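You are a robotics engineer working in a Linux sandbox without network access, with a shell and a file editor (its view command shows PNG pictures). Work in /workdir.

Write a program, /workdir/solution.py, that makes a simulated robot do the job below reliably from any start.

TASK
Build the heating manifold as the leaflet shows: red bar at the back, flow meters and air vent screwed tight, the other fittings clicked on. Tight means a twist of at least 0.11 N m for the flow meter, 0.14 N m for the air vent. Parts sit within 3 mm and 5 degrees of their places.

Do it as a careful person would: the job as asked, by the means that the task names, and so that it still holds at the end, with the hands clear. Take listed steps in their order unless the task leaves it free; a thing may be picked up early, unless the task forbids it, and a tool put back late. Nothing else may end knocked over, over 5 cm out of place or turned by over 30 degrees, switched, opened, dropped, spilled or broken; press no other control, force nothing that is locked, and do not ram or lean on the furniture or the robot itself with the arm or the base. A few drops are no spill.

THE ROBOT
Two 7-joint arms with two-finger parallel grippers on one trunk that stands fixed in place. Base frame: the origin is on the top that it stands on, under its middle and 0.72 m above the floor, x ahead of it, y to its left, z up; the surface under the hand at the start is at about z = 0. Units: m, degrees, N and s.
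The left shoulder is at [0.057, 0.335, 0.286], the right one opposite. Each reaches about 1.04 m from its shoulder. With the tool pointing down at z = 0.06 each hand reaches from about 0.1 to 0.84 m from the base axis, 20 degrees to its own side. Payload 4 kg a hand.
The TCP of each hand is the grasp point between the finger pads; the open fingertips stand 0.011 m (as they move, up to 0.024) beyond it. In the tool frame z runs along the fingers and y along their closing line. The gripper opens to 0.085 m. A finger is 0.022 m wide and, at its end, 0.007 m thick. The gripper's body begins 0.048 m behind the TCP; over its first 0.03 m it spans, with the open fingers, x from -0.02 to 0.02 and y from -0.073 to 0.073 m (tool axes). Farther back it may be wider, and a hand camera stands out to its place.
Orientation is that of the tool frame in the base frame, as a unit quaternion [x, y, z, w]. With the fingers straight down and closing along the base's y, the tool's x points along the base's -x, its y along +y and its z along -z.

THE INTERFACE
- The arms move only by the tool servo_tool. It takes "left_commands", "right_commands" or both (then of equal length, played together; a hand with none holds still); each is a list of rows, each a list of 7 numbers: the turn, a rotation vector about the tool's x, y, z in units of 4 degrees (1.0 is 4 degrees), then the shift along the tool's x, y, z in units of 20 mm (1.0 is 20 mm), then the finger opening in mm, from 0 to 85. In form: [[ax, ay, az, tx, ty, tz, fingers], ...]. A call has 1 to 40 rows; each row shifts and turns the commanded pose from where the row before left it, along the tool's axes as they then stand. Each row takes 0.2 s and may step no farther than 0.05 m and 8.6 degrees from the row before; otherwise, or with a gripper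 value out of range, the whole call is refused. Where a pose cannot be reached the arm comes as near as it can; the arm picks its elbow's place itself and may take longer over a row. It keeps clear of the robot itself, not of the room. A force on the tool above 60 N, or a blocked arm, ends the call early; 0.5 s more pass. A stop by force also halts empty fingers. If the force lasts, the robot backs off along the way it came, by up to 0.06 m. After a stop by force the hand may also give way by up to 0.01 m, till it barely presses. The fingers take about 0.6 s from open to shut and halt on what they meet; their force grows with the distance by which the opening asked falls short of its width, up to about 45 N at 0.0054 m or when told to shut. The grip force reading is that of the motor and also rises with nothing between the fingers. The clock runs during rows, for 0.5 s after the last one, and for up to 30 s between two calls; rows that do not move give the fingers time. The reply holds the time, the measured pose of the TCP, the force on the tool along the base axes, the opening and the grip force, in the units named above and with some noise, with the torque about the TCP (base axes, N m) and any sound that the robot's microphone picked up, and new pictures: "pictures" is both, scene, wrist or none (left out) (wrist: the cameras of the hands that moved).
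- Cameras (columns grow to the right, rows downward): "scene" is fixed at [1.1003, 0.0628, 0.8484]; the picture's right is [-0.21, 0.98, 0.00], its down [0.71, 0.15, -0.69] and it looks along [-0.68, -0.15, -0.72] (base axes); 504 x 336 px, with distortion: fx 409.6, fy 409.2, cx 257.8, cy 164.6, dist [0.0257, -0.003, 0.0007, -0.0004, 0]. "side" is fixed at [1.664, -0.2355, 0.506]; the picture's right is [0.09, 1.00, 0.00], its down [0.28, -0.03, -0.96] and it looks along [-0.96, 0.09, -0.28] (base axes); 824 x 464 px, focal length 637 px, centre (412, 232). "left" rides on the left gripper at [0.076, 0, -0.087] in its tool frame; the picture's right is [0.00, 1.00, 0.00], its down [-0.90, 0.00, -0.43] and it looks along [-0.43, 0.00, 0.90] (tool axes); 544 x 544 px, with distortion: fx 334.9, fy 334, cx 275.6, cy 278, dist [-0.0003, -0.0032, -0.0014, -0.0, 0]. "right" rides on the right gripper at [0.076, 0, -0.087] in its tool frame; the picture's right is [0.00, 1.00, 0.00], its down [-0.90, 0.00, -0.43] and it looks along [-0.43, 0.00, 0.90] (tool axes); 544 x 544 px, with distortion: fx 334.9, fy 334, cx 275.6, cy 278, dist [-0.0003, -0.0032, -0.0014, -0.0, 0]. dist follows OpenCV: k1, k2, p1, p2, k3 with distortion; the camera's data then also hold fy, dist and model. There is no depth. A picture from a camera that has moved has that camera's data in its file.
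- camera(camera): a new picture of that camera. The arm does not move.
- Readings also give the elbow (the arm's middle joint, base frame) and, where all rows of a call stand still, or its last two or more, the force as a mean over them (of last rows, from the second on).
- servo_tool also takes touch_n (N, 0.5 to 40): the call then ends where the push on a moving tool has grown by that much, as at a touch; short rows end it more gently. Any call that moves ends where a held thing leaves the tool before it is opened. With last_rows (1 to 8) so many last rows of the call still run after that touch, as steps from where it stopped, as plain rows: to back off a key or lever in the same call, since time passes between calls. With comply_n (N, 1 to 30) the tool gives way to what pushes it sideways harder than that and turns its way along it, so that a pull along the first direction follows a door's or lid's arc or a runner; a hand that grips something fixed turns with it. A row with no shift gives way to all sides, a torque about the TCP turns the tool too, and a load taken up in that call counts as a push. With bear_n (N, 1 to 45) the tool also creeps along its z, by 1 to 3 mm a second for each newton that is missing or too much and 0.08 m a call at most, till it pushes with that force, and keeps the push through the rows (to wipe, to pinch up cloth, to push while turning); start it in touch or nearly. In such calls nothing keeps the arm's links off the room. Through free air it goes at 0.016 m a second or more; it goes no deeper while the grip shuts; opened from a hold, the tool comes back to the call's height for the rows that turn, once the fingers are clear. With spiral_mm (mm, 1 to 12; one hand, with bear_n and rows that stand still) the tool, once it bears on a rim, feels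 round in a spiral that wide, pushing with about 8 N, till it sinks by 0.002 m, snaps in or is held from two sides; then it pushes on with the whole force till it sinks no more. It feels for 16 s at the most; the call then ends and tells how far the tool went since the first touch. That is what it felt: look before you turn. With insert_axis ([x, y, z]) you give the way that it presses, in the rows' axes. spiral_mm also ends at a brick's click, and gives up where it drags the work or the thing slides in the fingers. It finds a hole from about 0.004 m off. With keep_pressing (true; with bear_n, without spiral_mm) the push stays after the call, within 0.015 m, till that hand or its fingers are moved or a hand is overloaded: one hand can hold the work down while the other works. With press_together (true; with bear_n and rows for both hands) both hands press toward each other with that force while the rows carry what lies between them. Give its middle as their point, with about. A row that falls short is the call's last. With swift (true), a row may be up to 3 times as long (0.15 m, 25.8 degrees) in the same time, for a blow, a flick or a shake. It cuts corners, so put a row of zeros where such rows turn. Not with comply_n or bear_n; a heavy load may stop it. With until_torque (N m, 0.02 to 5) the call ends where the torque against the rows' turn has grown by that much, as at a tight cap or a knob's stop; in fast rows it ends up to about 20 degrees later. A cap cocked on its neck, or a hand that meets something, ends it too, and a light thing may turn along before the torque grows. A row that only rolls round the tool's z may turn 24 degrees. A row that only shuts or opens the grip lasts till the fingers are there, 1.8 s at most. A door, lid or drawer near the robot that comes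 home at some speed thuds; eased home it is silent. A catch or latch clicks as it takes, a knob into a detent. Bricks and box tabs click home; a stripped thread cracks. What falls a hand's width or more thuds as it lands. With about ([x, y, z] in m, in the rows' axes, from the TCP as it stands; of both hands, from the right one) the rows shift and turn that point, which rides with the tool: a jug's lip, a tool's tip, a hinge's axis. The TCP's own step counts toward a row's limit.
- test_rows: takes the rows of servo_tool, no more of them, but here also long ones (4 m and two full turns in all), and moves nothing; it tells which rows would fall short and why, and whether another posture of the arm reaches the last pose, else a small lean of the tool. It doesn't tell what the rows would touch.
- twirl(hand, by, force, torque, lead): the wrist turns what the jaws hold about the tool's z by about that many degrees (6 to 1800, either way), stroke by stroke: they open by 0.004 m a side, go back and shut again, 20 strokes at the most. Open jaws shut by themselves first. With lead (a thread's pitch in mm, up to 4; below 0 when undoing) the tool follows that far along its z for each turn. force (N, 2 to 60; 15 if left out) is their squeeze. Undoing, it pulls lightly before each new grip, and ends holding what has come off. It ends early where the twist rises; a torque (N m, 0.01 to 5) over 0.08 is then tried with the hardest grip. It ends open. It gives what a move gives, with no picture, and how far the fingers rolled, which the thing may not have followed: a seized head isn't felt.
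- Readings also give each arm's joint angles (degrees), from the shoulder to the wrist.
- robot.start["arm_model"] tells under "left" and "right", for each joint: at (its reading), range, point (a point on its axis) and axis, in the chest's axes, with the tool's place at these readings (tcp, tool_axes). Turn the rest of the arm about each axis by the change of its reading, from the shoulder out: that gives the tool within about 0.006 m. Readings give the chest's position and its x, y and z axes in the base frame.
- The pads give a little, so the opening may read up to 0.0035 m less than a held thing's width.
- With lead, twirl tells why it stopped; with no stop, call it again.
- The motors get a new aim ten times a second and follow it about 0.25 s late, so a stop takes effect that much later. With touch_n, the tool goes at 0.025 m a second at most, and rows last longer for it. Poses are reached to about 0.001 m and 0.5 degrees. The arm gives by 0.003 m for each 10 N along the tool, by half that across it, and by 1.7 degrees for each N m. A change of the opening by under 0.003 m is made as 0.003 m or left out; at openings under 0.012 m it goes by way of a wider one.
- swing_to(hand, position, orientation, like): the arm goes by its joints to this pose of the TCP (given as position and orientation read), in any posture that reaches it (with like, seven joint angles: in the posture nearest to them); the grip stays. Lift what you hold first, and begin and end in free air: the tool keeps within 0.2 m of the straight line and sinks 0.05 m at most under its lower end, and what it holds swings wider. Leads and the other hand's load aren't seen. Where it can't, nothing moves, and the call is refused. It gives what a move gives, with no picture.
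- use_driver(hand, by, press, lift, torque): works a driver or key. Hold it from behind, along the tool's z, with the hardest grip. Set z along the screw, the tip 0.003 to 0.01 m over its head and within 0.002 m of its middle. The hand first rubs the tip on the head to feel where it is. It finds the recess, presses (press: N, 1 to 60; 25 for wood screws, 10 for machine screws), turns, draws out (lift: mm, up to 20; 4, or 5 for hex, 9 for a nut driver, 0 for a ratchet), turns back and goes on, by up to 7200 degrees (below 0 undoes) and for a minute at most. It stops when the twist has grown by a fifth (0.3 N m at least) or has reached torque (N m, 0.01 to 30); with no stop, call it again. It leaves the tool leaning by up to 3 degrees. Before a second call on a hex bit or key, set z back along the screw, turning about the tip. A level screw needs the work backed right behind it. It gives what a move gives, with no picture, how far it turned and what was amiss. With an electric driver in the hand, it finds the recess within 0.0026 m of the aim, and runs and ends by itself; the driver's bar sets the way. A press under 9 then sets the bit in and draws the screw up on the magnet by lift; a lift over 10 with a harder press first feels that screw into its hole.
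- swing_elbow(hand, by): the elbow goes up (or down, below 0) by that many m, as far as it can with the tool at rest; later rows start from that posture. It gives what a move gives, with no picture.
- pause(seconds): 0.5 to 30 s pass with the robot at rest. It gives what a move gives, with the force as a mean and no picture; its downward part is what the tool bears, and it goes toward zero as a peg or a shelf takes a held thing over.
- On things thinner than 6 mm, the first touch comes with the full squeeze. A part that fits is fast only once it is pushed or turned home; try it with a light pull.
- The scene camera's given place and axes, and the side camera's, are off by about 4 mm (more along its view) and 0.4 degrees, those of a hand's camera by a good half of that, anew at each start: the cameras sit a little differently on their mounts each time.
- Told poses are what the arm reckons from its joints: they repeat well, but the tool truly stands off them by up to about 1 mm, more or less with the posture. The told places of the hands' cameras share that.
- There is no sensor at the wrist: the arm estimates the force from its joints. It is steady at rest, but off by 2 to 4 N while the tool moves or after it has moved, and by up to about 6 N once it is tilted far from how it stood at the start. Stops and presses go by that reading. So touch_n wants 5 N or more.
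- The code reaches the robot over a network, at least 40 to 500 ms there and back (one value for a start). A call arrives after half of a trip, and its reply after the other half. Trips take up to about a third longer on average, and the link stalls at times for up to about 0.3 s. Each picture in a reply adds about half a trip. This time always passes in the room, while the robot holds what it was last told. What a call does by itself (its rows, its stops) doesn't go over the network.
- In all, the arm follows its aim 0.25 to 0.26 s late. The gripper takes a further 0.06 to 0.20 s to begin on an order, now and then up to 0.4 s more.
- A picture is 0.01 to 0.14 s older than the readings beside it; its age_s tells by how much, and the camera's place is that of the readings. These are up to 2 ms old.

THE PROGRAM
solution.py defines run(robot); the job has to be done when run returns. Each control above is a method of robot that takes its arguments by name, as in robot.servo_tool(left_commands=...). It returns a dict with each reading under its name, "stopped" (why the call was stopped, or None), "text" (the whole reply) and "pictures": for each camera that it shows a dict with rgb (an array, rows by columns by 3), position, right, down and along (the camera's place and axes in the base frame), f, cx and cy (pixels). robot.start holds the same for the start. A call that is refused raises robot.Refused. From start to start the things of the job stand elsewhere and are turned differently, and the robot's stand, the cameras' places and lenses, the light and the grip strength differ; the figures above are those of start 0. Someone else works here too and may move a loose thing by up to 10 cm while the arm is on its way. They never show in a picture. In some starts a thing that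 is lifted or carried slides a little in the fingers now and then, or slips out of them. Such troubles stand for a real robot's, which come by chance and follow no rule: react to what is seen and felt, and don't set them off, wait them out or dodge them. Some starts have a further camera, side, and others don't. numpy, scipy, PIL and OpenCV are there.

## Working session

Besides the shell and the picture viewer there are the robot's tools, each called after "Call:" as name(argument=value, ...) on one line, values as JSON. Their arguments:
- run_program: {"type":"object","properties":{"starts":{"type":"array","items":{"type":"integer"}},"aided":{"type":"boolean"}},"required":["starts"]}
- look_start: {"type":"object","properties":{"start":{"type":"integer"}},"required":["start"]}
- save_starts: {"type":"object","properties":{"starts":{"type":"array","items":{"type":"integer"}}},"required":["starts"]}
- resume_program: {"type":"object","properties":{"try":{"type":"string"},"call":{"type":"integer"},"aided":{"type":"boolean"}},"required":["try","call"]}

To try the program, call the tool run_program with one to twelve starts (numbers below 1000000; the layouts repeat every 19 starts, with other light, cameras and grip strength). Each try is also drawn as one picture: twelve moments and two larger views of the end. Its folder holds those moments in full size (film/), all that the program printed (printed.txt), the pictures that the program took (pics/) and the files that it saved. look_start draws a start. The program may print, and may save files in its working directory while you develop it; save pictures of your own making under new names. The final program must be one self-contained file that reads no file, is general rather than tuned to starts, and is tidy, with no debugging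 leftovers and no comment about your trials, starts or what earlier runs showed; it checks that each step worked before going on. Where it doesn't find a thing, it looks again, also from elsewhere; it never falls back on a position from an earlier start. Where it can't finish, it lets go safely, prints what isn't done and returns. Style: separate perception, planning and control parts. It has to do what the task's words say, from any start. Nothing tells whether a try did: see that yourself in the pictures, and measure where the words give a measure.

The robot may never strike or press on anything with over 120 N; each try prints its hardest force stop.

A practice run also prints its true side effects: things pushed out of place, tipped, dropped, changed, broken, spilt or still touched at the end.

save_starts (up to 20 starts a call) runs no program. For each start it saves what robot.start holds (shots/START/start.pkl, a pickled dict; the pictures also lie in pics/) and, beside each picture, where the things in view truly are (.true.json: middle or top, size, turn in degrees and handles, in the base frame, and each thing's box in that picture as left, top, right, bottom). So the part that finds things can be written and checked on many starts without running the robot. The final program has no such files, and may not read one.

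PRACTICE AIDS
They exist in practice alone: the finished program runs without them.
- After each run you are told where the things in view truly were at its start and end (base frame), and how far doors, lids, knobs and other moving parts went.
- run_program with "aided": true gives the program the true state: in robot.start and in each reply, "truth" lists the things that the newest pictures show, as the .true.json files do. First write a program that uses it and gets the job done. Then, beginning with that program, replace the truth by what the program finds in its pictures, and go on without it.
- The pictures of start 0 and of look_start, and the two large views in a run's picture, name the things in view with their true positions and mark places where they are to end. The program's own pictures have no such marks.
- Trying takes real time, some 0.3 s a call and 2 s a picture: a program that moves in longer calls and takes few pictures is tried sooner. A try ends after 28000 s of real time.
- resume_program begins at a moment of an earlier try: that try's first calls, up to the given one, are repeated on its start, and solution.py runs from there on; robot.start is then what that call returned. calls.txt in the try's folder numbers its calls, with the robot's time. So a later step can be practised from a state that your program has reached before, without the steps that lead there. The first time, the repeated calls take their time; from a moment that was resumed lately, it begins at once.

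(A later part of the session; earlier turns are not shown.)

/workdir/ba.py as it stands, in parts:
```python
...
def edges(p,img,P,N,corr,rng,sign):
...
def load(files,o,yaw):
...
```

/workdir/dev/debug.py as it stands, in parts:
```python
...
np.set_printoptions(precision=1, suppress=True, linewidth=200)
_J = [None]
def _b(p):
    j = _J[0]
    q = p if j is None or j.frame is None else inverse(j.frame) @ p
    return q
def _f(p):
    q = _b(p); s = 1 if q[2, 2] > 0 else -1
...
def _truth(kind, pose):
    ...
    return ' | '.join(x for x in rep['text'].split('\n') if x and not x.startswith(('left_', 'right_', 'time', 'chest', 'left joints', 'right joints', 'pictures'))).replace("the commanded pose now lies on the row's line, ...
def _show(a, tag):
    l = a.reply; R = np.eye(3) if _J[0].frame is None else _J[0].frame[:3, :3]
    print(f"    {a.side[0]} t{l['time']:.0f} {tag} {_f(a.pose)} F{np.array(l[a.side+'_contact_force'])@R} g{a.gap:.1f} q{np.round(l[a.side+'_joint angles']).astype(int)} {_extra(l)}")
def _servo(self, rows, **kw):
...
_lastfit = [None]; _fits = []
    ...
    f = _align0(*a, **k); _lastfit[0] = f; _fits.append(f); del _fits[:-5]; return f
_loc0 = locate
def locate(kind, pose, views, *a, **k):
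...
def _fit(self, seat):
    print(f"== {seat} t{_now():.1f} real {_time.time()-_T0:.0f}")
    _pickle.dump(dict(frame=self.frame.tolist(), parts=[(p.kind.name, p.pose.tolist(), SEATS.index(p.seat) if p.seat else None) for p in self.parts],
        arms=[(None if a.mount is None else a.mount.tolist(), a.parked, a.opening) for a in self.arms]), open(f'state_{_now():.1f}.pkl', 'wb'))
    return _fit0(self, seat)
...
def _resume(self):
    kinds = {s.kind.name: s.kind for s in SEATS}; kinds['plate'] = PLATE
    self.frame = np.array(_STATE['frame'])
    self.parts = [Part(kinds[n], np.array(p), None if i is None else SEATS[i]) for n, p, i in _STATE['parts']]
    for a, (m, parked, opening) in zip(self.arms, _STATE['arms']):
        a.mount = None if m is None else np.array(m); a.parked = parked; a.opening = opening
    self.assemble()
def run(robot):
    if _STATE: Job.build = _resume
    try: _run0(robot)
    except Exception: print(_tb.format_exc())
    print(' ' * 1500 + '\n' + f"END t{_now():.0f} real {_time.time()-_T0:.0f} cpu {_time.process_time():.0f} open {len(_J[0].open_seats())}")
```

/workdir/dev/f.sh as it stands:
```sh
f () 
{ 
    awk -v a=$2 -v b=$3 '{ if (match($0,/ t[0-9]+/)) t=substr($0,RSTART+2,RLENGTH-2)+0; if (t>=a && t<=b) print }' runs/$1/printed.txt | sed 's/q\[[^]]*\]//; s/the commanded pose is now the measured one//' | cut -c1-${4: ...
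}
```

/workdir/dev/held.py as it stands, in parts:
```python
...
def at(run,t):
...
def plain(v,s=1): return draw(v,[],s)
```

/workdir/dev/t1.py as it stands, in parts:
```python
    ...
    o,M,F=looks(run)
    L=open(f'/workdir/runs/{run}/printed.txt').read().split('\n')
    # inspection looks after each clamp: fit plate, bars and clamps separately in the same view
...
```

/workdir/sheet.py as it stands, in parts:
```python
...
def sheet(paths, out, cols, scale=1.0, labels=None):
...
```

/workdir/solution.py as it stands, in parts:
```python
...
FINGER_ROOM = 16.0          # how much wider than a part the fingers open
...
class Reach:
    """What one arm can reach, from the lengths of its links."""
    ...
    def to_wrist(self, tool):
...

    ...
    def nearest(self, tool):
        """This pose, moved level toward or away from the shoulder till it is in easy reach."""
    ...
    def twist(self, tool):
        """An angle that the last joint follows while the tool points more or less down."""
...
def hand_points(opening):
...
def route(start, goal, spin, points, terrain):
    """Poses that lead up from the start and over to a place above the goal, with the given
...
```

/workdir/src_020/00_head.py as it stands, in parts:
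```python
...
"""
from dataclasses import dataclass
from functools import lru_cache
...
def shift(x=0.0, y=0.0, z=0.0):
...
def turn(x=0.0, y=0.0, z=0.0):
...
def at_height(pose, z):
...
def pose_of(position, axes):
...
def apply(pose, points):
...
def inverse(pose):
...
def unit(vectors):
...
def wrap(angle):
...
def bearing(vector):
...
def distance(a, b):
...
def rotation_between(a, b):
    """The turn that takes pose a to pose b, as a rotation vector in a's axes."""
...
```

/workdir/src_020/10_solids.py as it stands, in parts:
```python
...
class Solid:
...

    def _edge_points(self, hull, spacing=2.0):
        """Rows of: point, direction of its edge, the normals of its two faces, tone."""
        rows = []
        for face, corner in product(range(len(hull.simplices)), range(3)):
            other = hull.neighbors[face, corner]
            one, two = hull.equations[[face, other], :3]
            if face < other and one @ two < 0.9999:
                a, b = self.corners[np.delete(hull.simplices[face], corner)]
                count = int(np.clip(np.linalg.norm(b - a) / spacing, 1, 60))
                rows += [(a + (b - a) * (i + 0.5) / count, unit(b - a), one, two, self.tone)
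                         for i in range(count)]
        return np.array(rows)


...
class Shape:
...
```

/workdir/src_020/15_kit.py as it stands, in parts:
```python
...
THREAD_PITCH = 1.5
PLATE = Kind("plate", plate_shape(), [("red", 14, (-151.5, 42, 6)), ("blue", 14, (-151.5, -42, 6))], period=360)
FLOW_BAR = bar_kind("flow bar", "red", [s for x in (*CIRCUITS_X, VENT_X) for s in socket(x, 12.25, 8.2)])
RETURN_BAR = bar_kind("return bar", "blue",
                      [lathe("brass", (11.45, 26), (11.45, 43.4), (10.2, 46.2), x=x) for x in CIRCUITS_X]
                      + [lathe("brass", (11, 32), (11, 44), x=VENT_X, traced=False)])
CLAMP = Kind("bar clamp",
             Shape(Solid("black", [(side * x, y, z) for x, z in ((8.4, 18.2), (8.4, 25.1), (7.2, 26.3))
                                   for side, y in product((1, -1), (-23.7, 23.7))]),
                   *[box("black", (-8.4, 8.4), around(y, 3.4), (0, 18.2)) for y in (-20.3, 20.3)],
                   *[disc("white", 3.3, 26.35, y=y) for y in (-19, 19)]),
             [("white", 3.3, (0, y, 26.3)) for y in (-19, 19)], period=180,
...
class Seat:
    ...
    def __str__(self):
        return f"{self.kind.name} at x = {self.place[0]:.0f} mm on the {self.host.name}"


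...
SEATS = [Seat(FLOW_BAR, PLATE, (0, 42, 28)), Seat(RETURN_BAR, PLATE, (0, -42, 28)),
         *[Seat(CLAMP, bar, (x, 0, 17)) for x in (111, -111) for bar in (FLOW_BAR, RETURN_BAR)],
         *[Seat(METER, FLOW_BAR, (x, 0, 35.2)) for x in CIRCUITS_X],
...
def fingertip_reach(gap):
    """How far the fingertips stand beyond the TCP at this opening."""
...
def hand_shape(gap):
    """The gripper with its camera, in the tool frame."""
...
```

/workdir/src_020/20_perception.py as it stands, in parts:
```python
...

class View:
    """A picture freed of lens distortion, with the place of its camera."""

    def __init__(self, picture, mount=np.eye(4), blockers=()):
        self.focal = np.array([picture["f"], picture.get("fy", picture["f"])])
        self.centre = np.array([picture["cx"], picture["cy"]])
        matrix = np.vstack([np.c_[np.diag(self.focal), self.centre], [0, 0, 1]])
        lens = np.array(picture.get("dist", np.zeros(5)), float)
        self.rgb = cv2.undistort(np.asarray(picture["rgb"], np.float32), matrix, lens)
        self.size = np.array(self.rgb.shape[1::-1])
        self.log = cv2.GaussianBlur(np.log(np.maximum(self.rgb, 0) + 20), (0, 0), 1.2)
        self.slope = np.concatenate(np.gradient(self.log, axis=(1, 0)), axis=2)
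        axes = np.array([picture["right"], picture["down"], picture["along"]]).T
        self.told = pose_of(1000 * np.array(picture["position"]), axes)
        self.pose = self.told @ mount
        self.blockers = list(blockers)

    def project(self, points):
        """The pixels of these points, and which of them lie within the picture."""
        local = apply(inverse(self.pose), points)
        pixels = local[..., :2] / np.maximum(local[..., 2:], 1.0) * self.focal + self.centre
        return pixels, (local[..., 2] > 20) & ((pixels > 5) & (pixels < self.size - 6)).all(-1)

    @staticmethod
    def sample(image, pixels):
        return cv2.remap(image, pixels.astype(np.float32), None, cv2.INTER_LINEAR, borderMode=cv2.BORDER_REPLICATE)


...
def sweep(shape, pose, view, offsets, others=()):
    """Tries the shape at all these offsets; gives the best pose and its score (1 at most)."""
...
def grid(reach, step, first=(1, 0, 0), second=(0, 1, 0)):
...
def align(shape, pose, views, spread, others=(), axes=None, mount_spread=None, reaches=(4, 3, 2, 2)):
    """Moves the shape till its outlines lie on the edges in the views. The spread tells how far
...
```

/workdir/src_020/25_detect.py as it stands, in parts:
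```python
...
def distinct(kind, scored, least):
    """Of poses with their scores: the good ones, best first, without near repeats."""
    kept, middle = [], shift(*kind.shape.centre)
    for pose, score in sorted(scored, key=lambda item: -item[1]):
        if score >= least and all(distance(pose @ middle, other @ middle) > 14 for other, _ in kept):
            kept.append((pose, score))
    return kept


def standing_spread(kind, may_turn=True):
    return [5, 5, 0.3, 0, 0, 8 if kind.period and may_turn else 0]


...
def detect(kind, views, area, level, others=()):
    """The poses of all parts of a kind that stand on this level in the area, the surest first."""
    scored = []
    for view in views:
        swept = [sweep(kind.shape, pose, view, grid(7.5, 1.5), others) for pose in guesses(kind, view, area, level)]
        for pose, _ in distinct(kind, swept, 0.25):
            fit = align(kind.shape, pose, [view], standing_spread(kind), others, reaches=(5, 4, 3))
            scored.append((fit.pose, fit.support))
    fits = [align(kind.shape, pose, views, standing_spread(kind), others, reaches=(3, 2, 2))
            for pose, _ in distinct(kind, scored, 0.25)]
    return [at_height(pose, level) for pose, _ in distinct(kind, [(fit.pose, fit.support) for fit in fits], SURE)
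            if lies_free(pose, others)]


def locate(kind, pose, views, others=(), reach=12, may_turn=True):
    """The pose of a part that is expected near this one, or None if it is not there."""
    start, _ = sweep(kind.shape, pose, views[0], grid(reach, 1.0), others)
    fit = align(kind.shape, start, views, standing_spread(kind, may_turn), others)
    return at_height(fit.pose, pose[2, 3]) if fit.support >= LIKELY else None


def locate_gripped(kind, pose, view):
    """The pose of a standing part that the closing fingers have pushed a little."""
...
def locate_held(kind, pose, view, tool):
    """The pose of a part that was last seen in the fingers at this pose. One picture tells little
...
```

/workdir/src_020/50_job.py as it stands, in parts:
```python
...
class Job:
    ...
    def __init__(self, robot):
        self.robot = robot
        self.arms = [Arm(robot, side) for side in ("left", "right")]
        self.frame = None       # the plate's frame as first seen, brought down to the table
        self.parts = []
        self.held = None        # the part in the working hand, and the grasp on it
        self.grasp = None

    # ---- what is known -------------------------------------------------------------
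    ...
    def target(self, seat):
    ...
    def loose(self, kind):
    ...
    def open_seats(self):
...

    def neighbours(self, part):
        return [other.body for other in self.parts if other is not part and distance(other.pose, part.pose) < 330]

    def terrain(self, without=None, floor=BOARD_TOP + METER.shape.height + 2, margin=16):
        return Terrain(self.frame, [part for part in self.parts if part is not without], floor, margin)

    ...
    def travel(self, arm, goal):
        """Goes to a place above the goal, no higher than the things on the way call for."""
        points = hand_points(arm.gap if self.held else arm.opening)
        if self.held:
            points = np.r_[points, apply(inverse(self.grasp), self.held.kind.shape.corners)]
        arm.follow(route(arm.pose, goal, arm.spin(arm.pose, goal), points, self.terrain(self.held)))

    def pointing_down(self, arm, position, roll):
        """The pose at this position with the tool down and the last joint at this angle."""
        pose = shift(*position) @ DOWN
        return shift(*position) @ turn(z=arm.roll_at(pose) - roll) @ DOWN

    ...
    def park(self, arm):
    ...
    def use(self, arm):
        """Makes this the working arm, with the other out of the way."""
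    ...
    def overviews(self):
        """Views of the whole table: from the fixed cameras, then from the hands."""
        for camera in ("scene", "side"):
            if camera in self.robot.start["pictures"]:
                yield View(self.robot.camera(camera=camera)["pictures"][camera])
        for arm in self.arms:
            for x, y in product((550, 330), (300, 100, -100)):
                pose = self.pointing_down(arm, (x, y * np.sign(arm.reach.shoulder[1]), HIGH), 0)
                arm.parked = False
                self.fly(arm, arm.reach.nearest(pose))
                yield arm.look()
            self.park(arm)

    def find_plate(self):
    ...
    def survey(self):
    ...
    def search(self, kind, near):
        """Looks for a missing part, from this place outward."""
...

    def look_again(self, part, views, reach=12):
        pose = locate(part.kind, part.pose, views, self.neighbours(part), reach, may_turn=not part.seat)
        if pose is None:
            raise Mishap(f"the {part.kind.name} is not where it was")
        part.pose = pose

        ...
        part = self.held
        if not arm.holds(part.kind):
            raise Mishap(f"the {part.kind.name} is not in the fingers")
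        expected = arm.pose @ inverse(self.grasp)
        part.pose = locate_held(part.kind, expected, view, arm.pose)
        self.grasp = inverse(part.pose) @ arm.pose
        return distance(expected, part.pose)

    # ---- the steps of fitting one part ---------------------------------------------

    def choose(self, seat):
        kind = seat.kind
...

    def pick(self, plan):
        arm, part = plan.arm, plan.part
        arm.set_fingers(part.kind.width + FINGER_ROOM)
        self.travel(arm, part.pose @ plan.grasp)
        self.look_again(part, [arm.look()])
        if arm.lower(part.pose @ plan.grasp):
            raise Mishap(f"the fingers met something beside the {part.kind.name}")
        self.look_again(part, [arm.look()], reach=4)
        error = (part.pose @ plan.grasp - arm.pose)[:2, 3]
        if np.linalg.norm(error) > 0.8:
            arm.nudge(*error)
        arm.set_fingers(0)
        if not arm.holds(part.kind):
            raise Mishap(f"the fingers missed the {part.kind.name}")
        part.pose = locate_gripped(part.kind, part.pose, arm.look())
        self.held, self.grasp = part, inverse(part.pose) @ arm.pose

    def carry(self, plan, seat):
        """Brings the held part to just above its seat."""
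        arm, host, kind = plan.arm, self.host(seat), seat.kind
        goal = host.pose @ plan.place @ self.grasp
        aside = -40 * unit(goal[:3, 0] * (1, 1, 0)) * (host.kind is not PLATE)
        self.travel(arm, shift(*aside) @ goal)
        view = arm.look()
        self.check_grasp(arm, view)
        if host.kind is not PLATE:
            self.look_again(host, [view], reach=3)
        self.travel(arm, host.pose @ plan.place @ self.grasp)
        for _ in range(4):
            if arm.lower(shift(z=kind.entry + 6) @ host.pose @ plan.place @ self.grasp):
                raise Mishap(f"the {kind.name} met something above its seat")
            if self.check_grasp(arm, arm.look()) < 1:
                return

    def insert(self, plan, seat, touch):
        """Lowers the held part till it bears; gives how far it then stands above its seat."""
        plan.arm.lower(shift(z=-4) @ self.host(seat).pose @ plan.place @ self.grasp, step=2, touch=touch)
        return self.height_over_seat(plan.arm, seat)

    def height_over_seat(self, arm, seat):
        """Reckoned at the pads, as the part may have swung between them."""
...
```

```bash
cd /workdir && python -c "
import pickle,numpy as np
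s=pickle.load(open('shots/0/start.pkl','rb'))
np.set_printoptions(precision=3,suppress=True)
for k,v in s['arm_model']['left'].items(): print(k,np.array(v).tolist())
print(s.keys())
"; . dev/f.sh; f 020_start5 0 140 170 | grep -v '^    . t[0-9]* [0-9]*r  ' | head -60; cat sheet.py; ls runs/020_start5/pics | head -40 | tr '\n' ' '
```

```text
at [-29.78, 23.44, -74.14, 86.31, 22.52, 87.17, 135.81]
range [[-175.0, 175.0], [-126.0, 126.0], [-175.0, 175.0], [2.0, 145.0], [-175.0, 175.0], [-117.0, 117.0], [-175.0, 175.0]]
point [[0.06, 0.33, -0.1283], [0.0573, 0.3347, 0.0], [0.1268, 0.3818, 0.1931], [0.1954, 0.419, 0.3885], [0.3407, 0.2696, 0.3806], [0.4164, 0.1958, 0.3754], [0.4163, 0.1956, 0.208]]
axis [[0.0, 0.0, -1.0], [-0.4967, 0.8679, 0.0], [0.3453, 0.1976, 0.9175], [0.6302, 0.6755, -0.3827], [0.7162, -0.6962, -0.0494], [0.697, 0.7171, -0.0001], [-0.0001, 0.0, -1.0]]
slides [False, False, False, False, False, False, False]
tcp [0.4163, 0.1956, 0.0659]
tool_axes [[-1.0, -0.0001, 0.0001], [-0.0001, 1.0, 0.0], [-0.0001, 0.0, -1.0]]
dict_keys(['stopped', 'text', 'time', 'left_position', 'left_orientation', 'left_contact_force', 'left_torque', 'left_finger_gap', 'left_grasp_force', 'left_joint angles', 'left_elbow', 'right_position', 'right_orientation', 'right_contact_force', 'right_torque', 'right_finger_gap', 'right_grasp_force', 'right_joint angles', 'right_elbow', 'chest position', 'chest axes', 'pictures', 'arm_model'])
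  DET plate 0.1s (412.8,-63.7,18.0|134.7|0.0,0.0)
    l t22 1r pictures (-70.0,-49.7,242.0|96.8|0.3,0.0) F[-0.1 -0.4  0.5] g85.1  
    l t27 1r pictures (-70.5,-50.0,240.4|31.1|-0.0,-0.0) F[-1.6  0.8 -0.3] g85.1  
    l t32 1r pictures (-70.9,-49.8,240.2|-54.1|0.0,0.1) F[-0.8 -0.4  0. ] g85.1  
    l t37 1r pictures (-68.6,-49.6,240.3|-139.8|0.2,-0.0) F[-1.3 -0.7 -0.3] g85.1  
    l t39 1r pictures (-70.5,-50.2,240.6|-145.3|-0.2,-0.1) F[-1.1 -0.7 -0.2] g85.1  
    l t44 1r pictures (-70.5,-50.1,148.0|-65.1|-0.1,0.1) F[-0.9 -0.9  1. ] g85.1  
    l t48 1r pictures (-70.6,-50.1,139.8|15.2|0.1,-0.2) F[-1.2  0.2  0.6] g85.1  
    l t53 1r pictures (-70.6,-50.4,139.9|101.5|0.3,0.0) F[-0.8 -1.1  0.6] g85.1  
  CAL [-0.26, 2.39, -3.81] [-0.16, 0.06, -0.06] (9.8,2.7,18.0|0.3|-0.0,-0.0) s0.86
    l t59 1r pictures (79.7,-74.2,260.8|0.3|-0.3,0.1) F[-0.7 -0.   1.1] g85.1  
    r t87 1r pictures (-130.6,-50.2,242.4|-162.3|-0.0,-0.0) F[ 2.4 -0.1 -1.1] g85.1  
    r t91 1r pictures (-129.4,-50.3,239.7|141.1|0.1,0.1) F[ 2.3 -1.8  0. ] g85.1  
    r t96 1r pictures (-129.8,-50.4,239.3|54.4|-0.1,-0.2) F[ 0.6  0.1 -1.2] g85.1  
    r t100 1r pictures (-130.0,-50.2,241.1|-35.3|0.1,-0.1) F[ 1.8 -0.7 -1.2] g85.1  
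    r t103 1r pictures (-130.4,-49.6,190.4|-45.6|-0.0,-0.1) F[2.7 0.4 0.5] g85.1  
    r t108 1r pictures (-130.1,-50.1,144.3|33.5|0.0,0.2) F[0.6 1.  1.4] g85.1  
    r t113 1r pictures (-130.1,-49.7,139.8|126.2|-0.1,0.2) F[ 1.3 -0.9  0.3] g85.1  
    r t118 1r pictures (-129.7,-49.5,140.0|-140.4|0.1,0.1) F[ 2.1  0.1 -0.1] g85.1  
  CAL [-0.6, -0.59, -1.65] [-0.16, 0.03, -0.01] (10.8,0.6,18.0|-0.0|-0.0,-0.0) s0.81
    r t123 1r pictures (-333.7,-68.4,260.4|180.0|-0.0,-0.3) F[ 2.3  0.7 -0.4] g85.1  
    r t131 1r pictures (-130.5,-74.6,260.6|0.3|0.2,-0.1) F[-0.1  0.4  0.4] g85.1  
    r t138 1r pictures (289.9,-76.8,260.9|179.9|-0.1,0.3) F[-1.  -0.9 -1.3] g85.1  
  DET flow bar 1.5s (10.4,-126.3,36.0|0.3|0.0,-0.0) (10.4,-126.2,36.0|-179.6|0.0,-0.0)
  DET return bar 1.5s (10.6,-198.3,36.0|0.3|-0.0,0.0) (10.5,-198.3,36.0|-179.6|-0.0,0.0)
  DET bar clamp 0.6s (-406.2,-115.0,18.0|-0.2|0.0,0.0) (-358.1,-115.0,18.0|180.0|0.0,0.0) (-310.1,-115.1,18.0|179.8|-0.0,0.0) (-262.1,-114.5,18.0|179.9|-0.0,0.0)
  DET flow meter 0.6s (351.3,44.4,20.0|-0.0|-0.0,0.0) (288.7,43.8,20.0|0.0|0.0,-0.0) (227.0,-25.2,20.0|0.0|0.0,0.0) (227.5,42.2,20.0|0.0|0.0,-0.0)
  DET air vent 0.5s (289.2,-25.0,20.0|0.0|-0.0,-0.0)
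  DET valve actuator 0.6s (-257.4,42.3,18.0|0.0|-0.0,0.0) (-257.3,-32.6,18.0|-0.0|-0.0,0.0) (-332.3,-33.2,18.0|0.0|-0.0,0.0) (-332.3,41.9,18.0|0.0|-0.0,0.0)
  DET dial thermometer 1.0s (232.1,-122.4,20.0|0.0|0.0,-0.0) (312.4,-121.8,20.0|0.0|0.0,-0.0)
  DET red valve handle 2.9s (-277.3,-194.7,18.0|1.6|-0.0,0.0)
  DET blue valve handle 3.2s (-357.4,-195.3,18.0|1.4|-0.0,0.0)
== flow bar at x = 0 mm on the plate t138.2 real 137
  PLAN right part(10.4,-126.3,36.0|0.3|0.0,-0.0) tool(-14.6,-126.4,69.3|-179.7|0.0,-0.0) place yaw 0 cost 7
import cv2, numpy as np, sys
def sheet(paths, out, cols, scale=1.0, labels=None):
    ims=[]
    for i,p in enumerate(paths):
        im=cv2.imread(p) if isinstance(p,str) else p
        if im is None: continue
        im=cv2.resize(im,None,fx=scale,fy=scale,interpolation=cv2.INTER_AREA if scale<1 else cv2.INTER_CUBIC)
        if labels: cv2.putText(im,str(labels[i]),(4,16),cv2.FONT_HERSHEY_SIMPLEX,0.55,(0,255,255),2)
        ims.append(im)
    h=max(i.shape[0] for i in ims); w=max(i.shape[1] for i in ims)
    rows=(len(ims)+cols-1)//cols
    o=np.zeros((rows*h,cols*w,3),np.uint8)
    for k,im in enumerate(ims):
        r,c=divmod(k,cols); o[r*h:r*h+im.shape[0],c*w:c*w+im.shape[1]]=im
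    cv2.imwrite(out,o)
000_left.json 000_left.png 000_right.json 000_right.png 000_scene.json 000_scene.png 000_side.json 000_side.png 004_scene.json 004_scene.png 008_left.json 008_left.png 011_left.json 011_left.png 013_left.json 013_left.png 016_left.json 016_left.png 019_left.json 019_left.png 022_left.json 022_left.png 024_left.json 024_left.png 027_left.json 027_left.png 030_left.json 030_left.png 039_right.json 039_right.png 041_right.json 041_right.png 044_right.json 044_right.png 046_right.json 046_right.png 049_right.json 049_right.png 052_right.json 052_right.png 
```

```bash
cd /workdir && cat > dev/t2.py <<'E'
exec(open('/workdir/dev/held.py').read())
ims=[plain(at('020_start5',t),1.4) for t in (123,131,59,138)]
sheet(ims,'v/a.png',2)
E
python dev/t2.py
```

```text
(no output)
```

View /workdir/v/a.png

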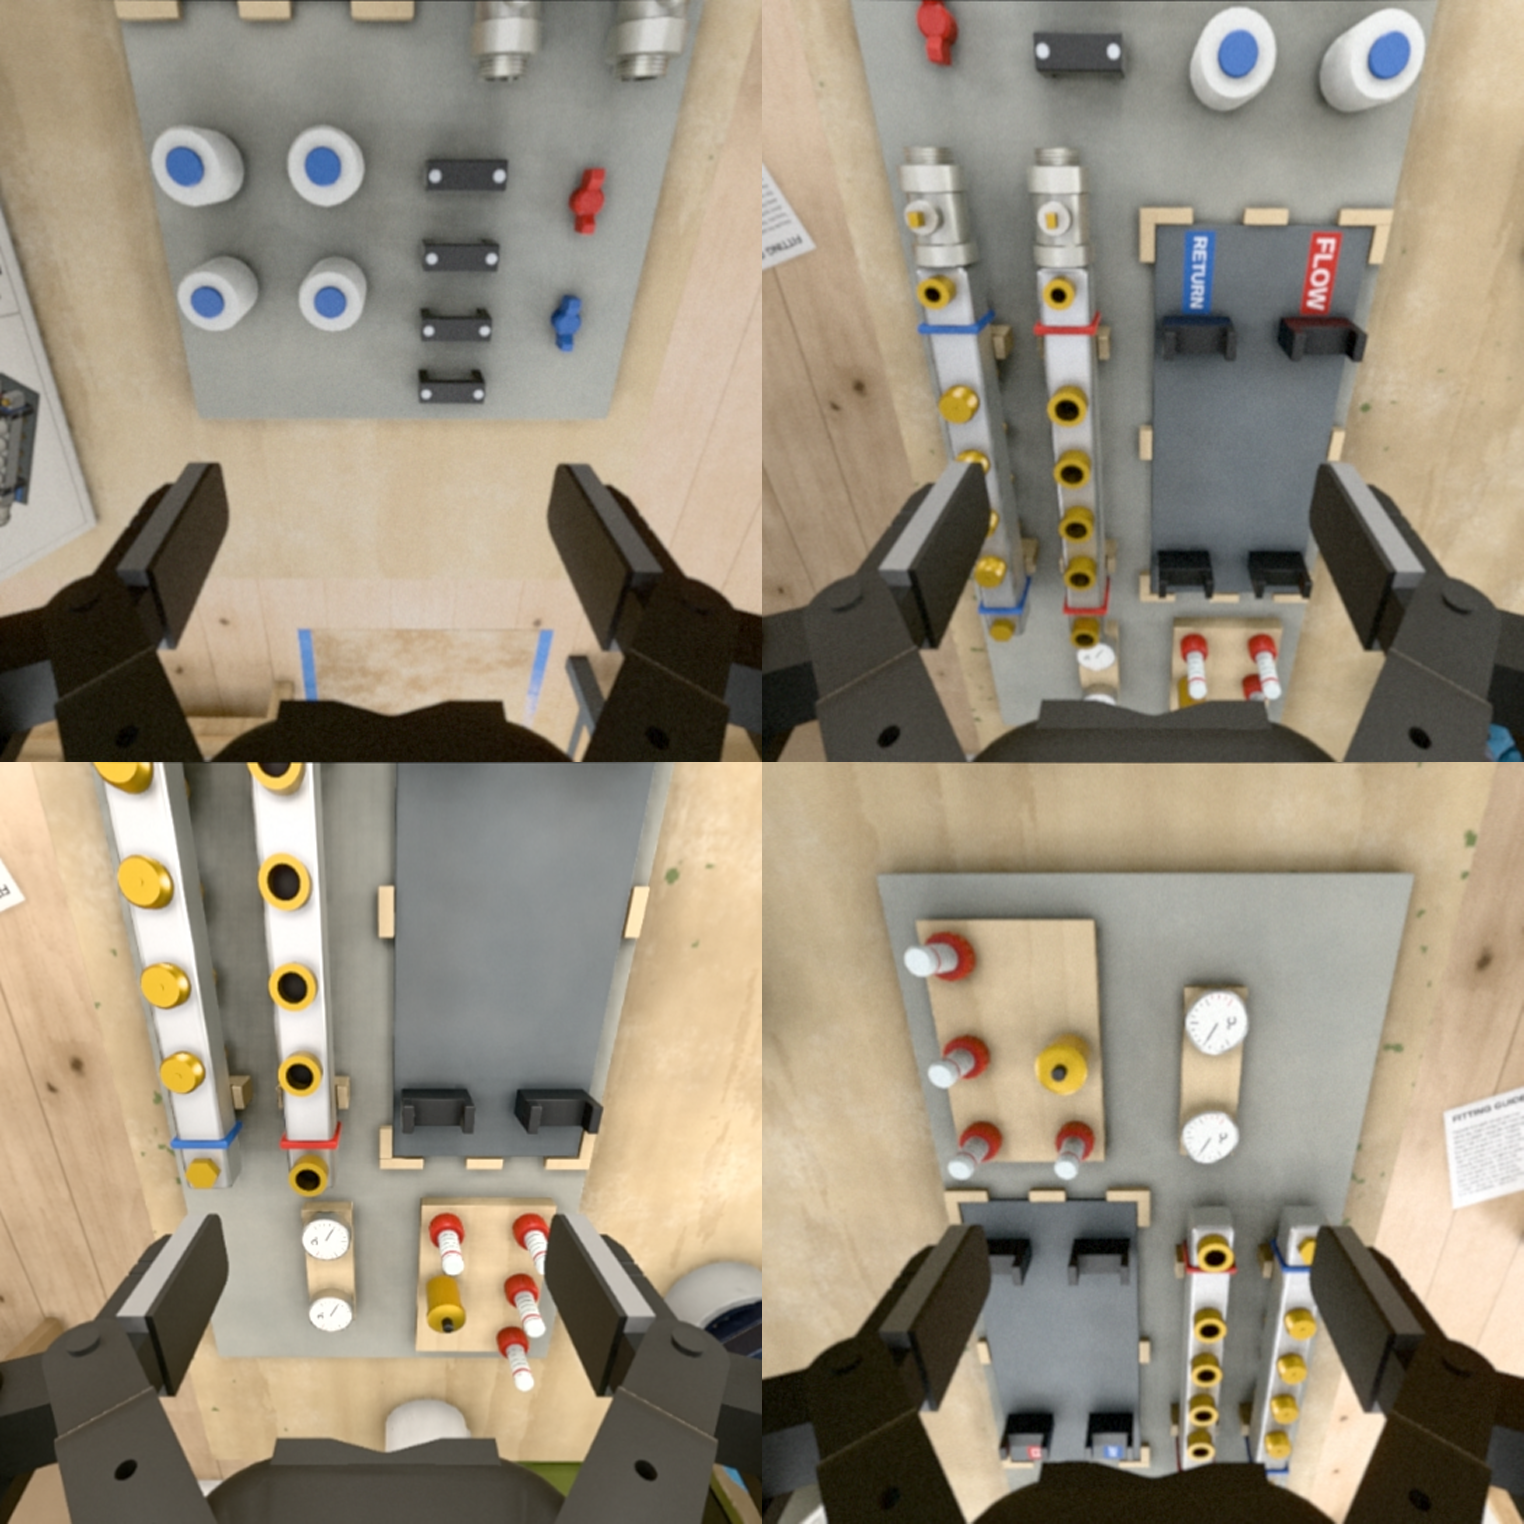

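```bash
cd /workdir && python - <<'E'
import re
def sub(f,a,b,n=1):
    s=open(f).read(); assert s.count(a)>=1,(f,a); open(f,'w').write(s.replace(a,b) if n==0 else s.replace(a,b,n))
sub('src/00_head.py','from dataclasses import dataclass','from copy import copy\nfrom dataclasses import dataclass')
sub('src/10_solids.py','''    def _edge_points(self''','''    def moved(self, pose):
        solid = copy(self)
        solid.corners, solid.centre = apply(pose, self.corners), apply(pose, self.centre)
        solid.planes = self.planes @ inverse(pose)
        solid.edges = self.edges.copy()
        solid.edges[:, :4] = self.edges[:, :4] @ pose[:3, :3].T
        solid.edges[:, 0] += pose[:3, 3]
        return solid

    def _edge_points(self''')
sub('src/15_kit.py','''*[Seat(CLAMP, bar, (x, 0, 17)) for x in (111, -111) for bar in (FLOW_BAR, RETURN_BAR)]''','''*[Seat(CLAMP, PLATE, (x, y, 45)) for x in (111, -111) for y in (42, -42)]''')
sub('src/15_kit.py','''f"{self.kind.name} at x = {self.place[0]:.0f} mm on the {self.host.name}"''','''f"{self.kind.name} at ({self.place[0]:.0f}, {self.place[1]:.0f}) mm on the {self.host.name}"''')
sub('src/20_perception.py','''class View:
    """A picture freed of lens distortion, with the place of its camera."""

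    def __init__(self, picture, mount=np.eye(4), blockers=()):''','''def camera_pose(picture):
    axes = np.array([picture["right"], picture["down"], picture["along"]]).T
    return pose_of(1000 * np.array(picture["position"]), axes)


class View:
    """A picture freed of lens distortion, with the place of its camera."""

    def __init__(self, picture, told, mount=np.eye(4), blockers=()):''')
sub('src/20_perception.py','''        axes = np.array([picture["right"], picture["down"], picture["along"]]).T
        self.told = pose_of(1000 * np.array(picture["position"]), axes)
        self.pose = self.told @ mount
''','''        self.told, self.pose = told, told @ mount
''')
sub('src/25_detect.py','shift(*kind.shape.centre)\n    for pose, score','shift(z=kind.shape.centre[2])\n    for pose, score')
sub('src/25_detect.py','''def standing_spread(kind, may_turn=True):
    return [5, 5, 0.3, 0, 0, 8 if kind.period and may_turn else 0]
''','''def level_spread(may_turn):
    return [5, 5, 0.3, 0, 0, 8 if may_turn else 0]
''')
sub('src/25_detect.py','standing_spread(kind)','level_spread(kind.period)',0)
sub('src/25_detect.py','''def locate(kind, pose, views, others=(), reach=12, may_turn=True):
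    """The pose of a part that is expected near this one, or None if it is not there."""
    start, _ = sweep(kind.shape, pose, views[0], grid(reach, 1.0), others)
    fit = align(kind.shape, start, views, standing_spread(kind, may_turn), others)
''','''def locate(shape, pose, views, others, reach, may_turn):
    """The pose of a thing that is expected near this one, or None if it is not there."""
    start, _ = sweep(shape, pose, views[0], grid(reach, 1.0), others)
    fit = align(shape, start, views, level_spread(may_turn), others)
''')
E
cat > src/40_control.py <<'E'
# ======================================================================================
# Control: moving one arm, and what it feels, hears and sees
# ======================================================================================

class Mishap(Exception):
    """A step did not work as planned."""


class Arm:
    STIFFNESS = 3.3         # N for each mm that the aim lies beyond the tool
    MAX_ROWS = 40

    def __init__(self, robot, side):
        self.robot, self.side = robot, side
        self.reach = Reach(robot.start, side)
        self.lever = None       # where the TCP lies in the frame of the hand's camera
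        self.mount = None       # the correction of that camera's place, once it is measured
        self.parked = False
        self.snapped = False    # whether a snap was heard since this was last reset
        self._read(robot.start)
        self.opening = min(self.gap, 85.0)

    def _read(self, reply):
        self.reply = reply
        self.pose = pose_of(1000 * np.array(reply[f"{self.side}_position"]),
                            Rotation.from_quat(reply[f"{self.side}_orientation"]).as_matrix())
        self.gap = 1000 * reply[f"{self.side}_finger_gap"]
        self.load = reply[f"{self.side}_contact_force"][2]
        self.roll = self.reach.roll_sign * reply[f"{self.side}_joint angles"][6]
        self.snapped |= any("heard" in line and "snap" in line for line in reply["text"].splitlines())

    def _call(self, control, **arguments):
        """Gives the reason why the call ended early, if it did."""
        try:
            self._read(control(**arguments))
        except self.robot.Refused as refusal:
            raise Mishap(f"the {self.side} arm refused: {refusal}") from refusal
        return self.reply["stopped"]

    def _servo(self, rows, **options):
        return self._call(self.robot.servo_tool, **{f"{self.side}_commands": rows}, **options)

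    def _rows(self, poses, step):
        rows, last = [], self.pose
        for pose in poses:
            rotation = rotation_between(last, pose)
            count = int(max(distance(last, pose) / step, np.linalg.norm(rotation) / 8)) + 1
            for k in range(count):
                axes = (last @ turn(*rotation * k / count))[:3, :3]
                rows.append([*rotation / count / 4, *(pose - last)[:3, 3] @ axes / count / 20, self.opening])
            last = pose
        return np.array(rows).tolist()

    def _still(self, count):
        return [[0.0] * 6 + [float(self.opening)]] * count

    def holds(self, width):
        return self.opening == 0 and abs(self.gap - width) < 3.5

    def is_at(self, pose, length, angle):
        return distance(self.pose, pose) < length and np.linalg.norm(rotation_between(self.pose, pose)) < angle

    def roll_at(self, tool):
        """About where the last joint would stand with the tool there."""
        return wrap(self.roll + self.reach.twist(tool) - self.reach.twist(self.pose))

    def spin(self, start, goal):
        """The turn about the vertical from start to goal that keeps the last joint within its range."""
        swing = wrap(bearing(self.reach.to_wrist(goal)) - bearing(self.reach.to_wrist(start)))
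        return swing - (self.roll_at(goal) - self.roll_at(start))

    def follow(self, poses, step=35.0):
        """Moves through these poses in free air."""
        for path in (poses, poses[-1:]):
            rows = self._rows(path, step) + self._still(2)
            for first in range(0, len(rows), self.MAX_ROWS):
                if self._servo(rows[first:first + self.MAX_ROWS]):
                    raise Mishap(f"the {self.side} arm was stopped: {self.reply['stopped']}")
            if self.is_at(poses[-1], 5.0, 2.0):
                return
        raise Mishap(f"the {self.side} arm fell short of its aim")

    def lower(self, goal, step=5.0, touch=7.0):
        """Lines up over the goal and goes straight down to it; tells whether it met something."""
        above = at_height(goal, max(self.pose[2, 3] - 1.5, goal[2, 3]))
        length = distance(self.pose, above) + distance(above, goal)
        rows = self._rows([above, above, goal], max(step, length / 30))
        return bool(self._servo(rows + self._still(1), touch_n=touch))

    def nudge(self, x=0.0, y=0.0, z=0.0, step=1.0):
        """Shifts the aim slowly, whatever the tool may be pressing on."""
        return self._servo(self._rows([shift(x, y, z) @ self.pose], step) + self._still(2))

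    def press(self, force, lowest):
        """Pushes down harder and harder till something snaps in. Gives up at this force, or where
        the tool has sunk to the lowest height."""
        for _ in range(12):
            if self.snapped or self.load > force - 1.5 or self.pose[2, 3] < lowest:
                break
            if self.nudge(z=-np.clip(force - self.load, 4, 11) / self.STIFFNESS):
                break
        self.ease()

    def ease(self):
        """Takes nearly all of the push off."""
        for _ in range(3):
            if self.load > 7:
                self.nudge(z=self.load / self.STIFFNESS, step=4.0)

    def feel_in(self, force):
        """Feels round in a spiral for the hole under the held part, and pushes it in."""
        self._servo(self._still(2), bear_n=force, spiral_mm=4, insert_axis=(-self.pose[2, :3]).tolist())
        self.ease()

    def set_fingers(self, opening):
        if opening != self.opening:
            self.opening = float(opening)
            self._servo(self._still(1))

    def twirl(self, by, torque):
        """Screws what is between the fingers in or out; gives how far they rolled and whether it is tight."""
        self._call(self.robot.twirl, hand=self.side, by=by, force=45, torque=torque, lead=THREAD_PITCH * np.sign(by))
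        self.opening = min(self.gap, 85.0)
        return self.reply.get("fingers rolled", 0.0), "torque asked for" in self.reply["text"]

    def raise_elbow(self):
        self._call(self.robot.swing_elbow, hand=self.side, by=0.3)

    def look(self):
        """A view from the hand's camera, whose place is reckoned from the TCP so that the two agree."""
        self._servo(self._still(1), pictures="wrist")
        picture = self.reply["pictures"][self.side]
        told = camera_pose(picture)
        if self.lever is None:
            self.lever = apply(inverse(told), self.pose[:3, 3])
        told[:3, 3] = self.pose[:3, 3] - told[:3, :3] @ self.lever
        mount = np.eye(4) if self.mount is None else self.mount
        return View(picture, told, mount, [(hand_shape(round(self.gap)), self.pose)])
E
python - <<'E'
s=open('/workdir/src/50_job.py').read()
def sub(a,b):
    global s
    assert a in s,a
    s=s.replace(a,b)
def between(a,b,new):
    global s
    i=s.index(a); j=s.index(b,i) if b else len(s); s=s[:i]+new+s[j:]
sub('''        self.held = None        # the part in the working hand, and the grasp on it
        self.grasp = None
''','''        self.held = None        # the plan whose part is in the fingers
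''')
between('    def neighbours(','    def terrain(','''    def manifold(self):
        return [part for part in self.parts if part.seat or part.kind is PLATE]

    def with_fittings(self, host):
        return [host] + [part for part in self.parts
                         if part.seat and part.seat.host is host.kind and part.kind.fastening != "rest"]

''')
between('        points = hand_points(arm.gap if','    def pointing_down','''        points, load = hand_points(arm.gap if self.held else arm.opening), None
        if self.held:
            load = self.held.part
            points = np.r_[points, apply(inverse(self.held.grasp), load.kind.shape.corners)]
        arm.follow(route(arm.pose, goal, arm.spin(arm.pose, goal), points, self.terrain(load)))

''')
sub('''                yield View(self.robot.camera(camera=camera)["pictures"][camera])''','''                picture = self.robot.camera(camera=camera)["pictures"][camera]
                yield View(picture, camera_pose(picture))''')
between('    def look_again(','    # ---- the steps of fitting','''    def look_again(self, parts, views, reach, may_turn=False):
        """Locates parts that move as one; tells whether they were seen."""
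        into = inverse(parts[0].pose)
        shape = Shape(*[solid.moved(into @ part.pose) for part in parts for solid in part.kind.shape.solids])
        others = [part.body for part in self.parts if part not in parts]
        pose = locate(shape, parts[0].pose, views, others, reach, may_turn)
        for part in parts if pose is not None else ():
            part.pose = pose @ into @ part.pose
        return pose is not None

    def look_at_part(self, arm, part, reach):
        if not self.look_again([part], [arm.look()], reach, may_turn=part.kind.period):
            raise Mishap(f"the {part.kind.name} is not where it was")

    def look_at_host(self, seat, views):
        """Locates the manifold as a whole and then, as a bar has some play on the plate, the host itself."""
        if not self.look_again(self.manifold(), views, reach=5, may_turn=len(views) > 1):
            raise Mishap("the manifold is not where it was")
        self.look_again(self.with_fittings(self.host(seat)), views, reach=1)

    def views_along(self, plan, seat):
        """Two views from above the seat, some way apart along the bars."""
        arm, host, views = plan.arm, self.host(seat), []
        tool = at_height(host.pose @ plan.place @ plan.grasp, 160)
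        arm.set_fingers(85)
        for along in (-90, 70):
            self.travel(arm, arm.reach.nearest(shift(*along * host.pose[:3, 0]) @ tool))
            views.append(arm.look())
        return views

    def check_grasp(self, plan, view):
        """Makes sure that the part is still in the hand and notes how it sits; gives how far it has slid."""
        arm, part = plan.arm, plan.part
        if not arm.holds(part.kind.width):
            raise Mishap(f"the {part.kind.name} is not in the fingers")
        expected = arm.pose @ inverse(plan.grasp)
        part.pose = locate_held(part.kind, expected, view, arm.pose)
        plan.grasp = inverse(part.pose) @ arm.pose
        return distance(expected, part.pose)

''')
between('    def pick(',None,'''    def pick(self, plan):
        arm, part = plan.arm, plan.part
        arm.set_fingers(part.kind.width + FINGER_ROOM)
        self.travel(arm, part.pose @ plan.grasp)
        self.look_at_part(arm, part, reach=12)
        if arm.lower(part.pose @ plan.grasp):
            raise Mishap(f"the fingers met something beside the {part.kind.name}")
        self.look_at_part(arm, part, reach=4)
        error = (part.pose @ plan.grasp - arm.pose)[:2, 3]
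        if np.linalg.norm(error) > 0.8:
            arm.nudge(*error)
        arm.set_fingers(0)
        if not arm.holds(part.kind.width):
            raise Mishap(f"the fingers missed the {part.kind.name}")
        part.pose = locate_gripped(part.kind, part.pose, arm.look())
        plan.grasp = inverse(part.pose) @ arm.pose
        self.held = plan

    def aim(self, plan, seat):
        """The pose of the tool with the part home in its seat."""
        return self.host(seat).pose @ plan.place @ plan.grasp

    def carry(self, plan, seat):
        """Brings the held part to just above its seat. Small parts stop short first, to show the seat."""
        arm, kind = plan.arm, seat.kind
        stop_short = kind.fastening != "rest"
        goal = self.aim(plan, seat)
        self.travel(arm, shift(*-40 * stop_short * unit(goal[:3, 0] * (1, 1, 0))) @ goal)
        view = arm.look()
        self.check_grasp(plan, view)
        if stop_short:
            self.look_at_host(seat, [view])
        self.travel(arm, self.aim(plan, seat))
        for _ in range(4):
            if arm.lower(shift(z=kind.entry + 6) @ self.aim(plan, seat)):
                raise Mishap(f"the {kind.name} met something above its seat")
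            if self.check_grasp(plan, arm.look()) < 1:
                return

    def insert(self, plan, seat, touch):
        """Lowers the held part till it bears; gives how far it then stands above its seat."""
        plan.arm.lower(shift(z=-4) @ self.aim(plan, seat), step=2, touch=touch)
        return self.height_over_seat(plan, seat)

    def height_over_seat(self, plan, seat):
        """Reckoned at the pads, as the part may have swung between them."""
        hold = seat.kind.hold
        return apply(plan.arm.pose @ inverse(plan.grasp), hold)[2] - apply(self.target(seat), hold)[2]

    def set_down(self, plan, seat):
        if self.insert(plan, seat, touch=9) > 3.5:
            plan.arm.feel_in(15)
        if self.height_over_seat(plan, seat) > 3.5:
            raise Mishap(f"the {seat.kind.name} did not go down into its saddles")

    def press_in_fingers(self, plan, seat):
        plan.arm.press(46, lowest=plan.arm.pose[2, 3] - self.height_over_seat(plan, seat) - 3)
        if not plan.arm.snapped:
            self.check_grasp(plan, plan.arm.look())

    def press_on_top(self, plan, seat, axes):
        """For a part that is in its socket but takes more force than the pads can pass on."""
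        arm, kind = plan.arm, seat.kind
        top = apply(self.target(seat), (0, 0, kind.shape.height + self.height_over_seat(plan, seat)))
        tool = pose_of(top, axes) @ shift(z=-fingertip_reach(0))
        self.let_go(arm)
        arm.follow([at_height(arm.pose, tool[2, 3] + 10), shift(z=10) @ tool])
        arm.set_fingers(0)
        arm.lower(shift(z=-12) @ tool, step=2)
        arm.press(54, lowest=arm.pose[2, 3] - kind.entry)

    def click_on(self, plan, seat):
        arm, kind = plan.arm, seat.kind
        axes, socket_depth = arm.pose[:3, :3], min(kind.travel + 3, kind.entry - 3)
        arm.snapped = False
        if self.insert(plan, seat, touch=7) < kind.travel + 4:
            self.press_in_fingers(plan, seat)
        if not arm.snapped and self.height_over_seat(plan, seat) > socket_depth:
            arm.feel_in(20)
            self.press_in_fingers(plan, seat)
        if not arm.snapped and self.height_over_seat(plan, seat) <= socket_depth:
            self.press_on_top(plan, seat, axes)
        if not arm.snapped:
            raise Mishap(f"the {kind.name} did not click")

    def screw_in(self, plan, seat):
        arm, kind = plan.arm, seat.kind
        if self.insert(plan, seat, touch=6) > kind.travel + 3:
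            arm.feel_in(10)
        if self.height_over_seat(plan, seat) > kind.travel + 3:
            raise Mishap(f"the {kind.name} did not enter its socket")
        plan.part.pose, self.held = self.target(seat), None
        full, turned, tight = 360 * kind.travel / THREAD_PITCH, 0.0, False
        for _ in range(4):
            if not tight:
                rolled, tight = arm.twirl(1500, kind.torque)
                turned += abs(rolled)
        if not tight:
            raise Mishap(f"the {kind.name} did not come tight")
        if turned < 0.65 * full:
            arm.twirl(-turned - 90, 2 * kind.torque)
            raise Mishap(f"the {kind.name} jammed on its thread")

    def let_go(self, arm):
        arm.ease()
        if self.held:
            self.held.part.pose = arm.pose @ inverse(self.held.grasp)
            arm.set_fingers(self.held.part.kind.width + 12)
        self.held = None

    def sits_in_place(self, plan, seat, views):
        part, rests = plan.part, seat.kind.fastening == "rest"
        self.look_at_host(seat, views)
        part.pose = place = self.host(seat).pose @ plan.place
        if not self.look_again([part], views, reach=4, may_turn=rests) or distance(part.pose, place) > 2.8:
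            return False
        part.pose = part.pose if rests else place
        return np.linalg.norm(rotation_between(part.pose, place)) < 2

    def inspect(self, plan, seat):
        arm, part, fastening = plan.arm, plan.part, seat.kind.fastening
        part.pose = self.host(seat).pose @ plan.place
        self.travel(arm, shift(z=30) @ self.aim(plan, seat))
        arm.set_fingers(part.kind.width + 12)
        if fastening == "screw":
            arm.raise_elbow()
        seen = fastening != "rest" and self.sits_in_place(plan, seat, [arm.look()])
        if not (seen or self.sits_in_place(plan, seat, self.views_along(plan, seat))):
            raise Mishap(f"the {seat.kind.name} does not sit in its place")
        part.seat = seat

    def back_off(self, arm):
        """Lifts the hand clear; a part that is still in its fingers stays there."""
        arm.ease()
        if self.held:
            self.held.part.pose = arm.pose @ inverse(self.held.grasp)
        if not (self.held and arm.holds(self.held.part.kind.width)):
            self.held = None
            arm.set_fingers(min(85, arm.gap + 12))
        arm.follow([shift(z=30) @ arm.pose], step=10)

    def fit(self, seat):
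        fasten = {"rest": self.set_down, "click": self.click_on, "screw": self.screw_in}[seat.kind.fastening]
        plan = None
        for _ in range(self.ATTEMPTS):
            try:
                if plan:
                    self.back_off(plan.arm)
                if plan and not self.held:
                    lost, plan = plan.part, None
                    self.parts.remove(lost)
                    self.search(seat.kind, lost.pose)
                if not self.loose(seat.kind):
                    self.search(seat.kind, self.frame)
                if not self.held:
                    plan = self.choose(seat)
                    self.use(plan.arm)
                    if seat.kind.fastening == "rest":
                        self.look_at_host(seat, self.views_along(plan, seat))
                    self.pick(plan)
                self.carry(plan, seat)
                fasten(plan, seat)
                self.let_go(plan.arm)
                self.inspect(plan, seat)
                return
            except Mishap as mishap:
                print(f"{seat}: {mishap}")
        raise Mishap(f"gave up on the {seat}")

    def build(self):
        self.find_plate()
        self.survey()
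        self.assemble()

    def assemble(self):
        for seat in self.open_seats():
            self.fit(seat)
        for arm in self.arms:
            self.park(arm)


def run(robot):
    job = Job(robot)
    try:
        job.build()
    except Mishap as mishap:
        print(mishap)
''')
open('/workdir/src/50_job.py','w').write(s)

s=open('/workdir/dev/debug.py').read()
between('_loc0 = locate','_lh0 =','''_la0 = Job.look_again
def _la(self, parts, views, *a, **k):
    p0 = parts[0].pose; r = _la0(self, parts, views, *a, **k); f = _lastfit[0]
    print(f"  LOC {parts[0].kind.name}+{len(parts)-1} {_f(f.pose)} d{(_b(f.pose)-_b(p0))[:3,3]} s{f.support:.2f}{_truth(parts[0].kind, f.pose)}"); return r
Job.look_again = _la
''')
sub("a.parked, a.opening) for a in self.arms]), open(","a.parked, a.opening, None if a.lever is None else a.lever.tolist()) for a in self.arms]), open(")
sub("for a, (m, parked, opening) in zip","for a, (m, parked, opening, lever) in zip")
sub("a.parked = parked; a.opening = opening","a.parked = parked; a.opening = opening; a.lever = None if lever is None else np.array(lever)")
sub("def _show(a, tag):\n","def _show(a, tag):\n    if 'pictures' in tag: _looks.append(dict(t=a.reply['time'], side=a.side, pose=a.pose, gap=a.gap, truth=a.reply.get('truth')))\n")
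sub("_J = [None]\n","_J = [None]; _looks = []\n")
sub('''    print(' ' * 1500 + '\\n' + f"END''','''    j = _J[0]
    _pickle.dump(dict(looks=_looks, frame=j.frame, arms={a.side: (a.lever, a.mount) for a in j.arms}), open('looks.pkl', 'wb'))
    print(' ' * 6000 + '\\n' + f"END''')
open('/workdir/dev/debug.py','w').write(s)
E
cat > dev/resume.py <<'E'
"""usage: resume.py RUNFOLDER TIME [extra.py] -> appends the state at that time to solution.py, prints the call number"""
import sys,glob,pickle,os
run='/workdir/runs/'+sys.argv[1]; t=float(sys.argv[2])
fs=glob.glob(run+'/**/state_*.pkl',recursive=True)
f=min(fs,key=lambda f:abs(float(os.path.basename(f)[6:-4])-t)); t=float(os.path.basename(f)[6:-4])
calls=[l.split() for l in open(run+'/calls.txt') if l[0].isdigit()]
c=min(calls,key=lambda c:abs(float(c[1])-t))
os.system('sh /workdir/build.sh')
open('/workdir/solution.py','a').write(f"\n_STATE = {pickle.load(open(f,'rb'))!r}\n"+''.join(open(x).read() for x in sys.argv[3:]))
print(run.replace('/workdir/',''),'call',c,'state',t)
E
sh build.sh; head -5 runs/020_start9/calls.txt; grep -m2 'twirl' runs/020_start9/printed.txt | cut -c1-400
```

```text
1340 solution.py
1 6.4 s servo_tool
2 10.1 s servo_tool
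3 10.2 s camera
4 18.6 s servo_tool
5 23.2 s servo_tool
    r t501 twirl (1030.0, False) (-68.1,38.0,140.1|-130.9|-0.4,-0.3) F[ 1.3  1.1 -0.3] g22.4 q[  58   31   45  108  -28   53 -175] fingers rolled: 1030.0 | strokes: 6
    r t524 twirl (32.0, True) (-67.9,38.4,139.9|57.0|-0.3,0.1) F[ 1.6 -2.3 -0.2] g22.4 q[ 24  26  -4 107   2  47 -17] fingers rolled: 32.0 | strokes: 2 | stopped: the twist at the wrist rose to the torque asked for
```

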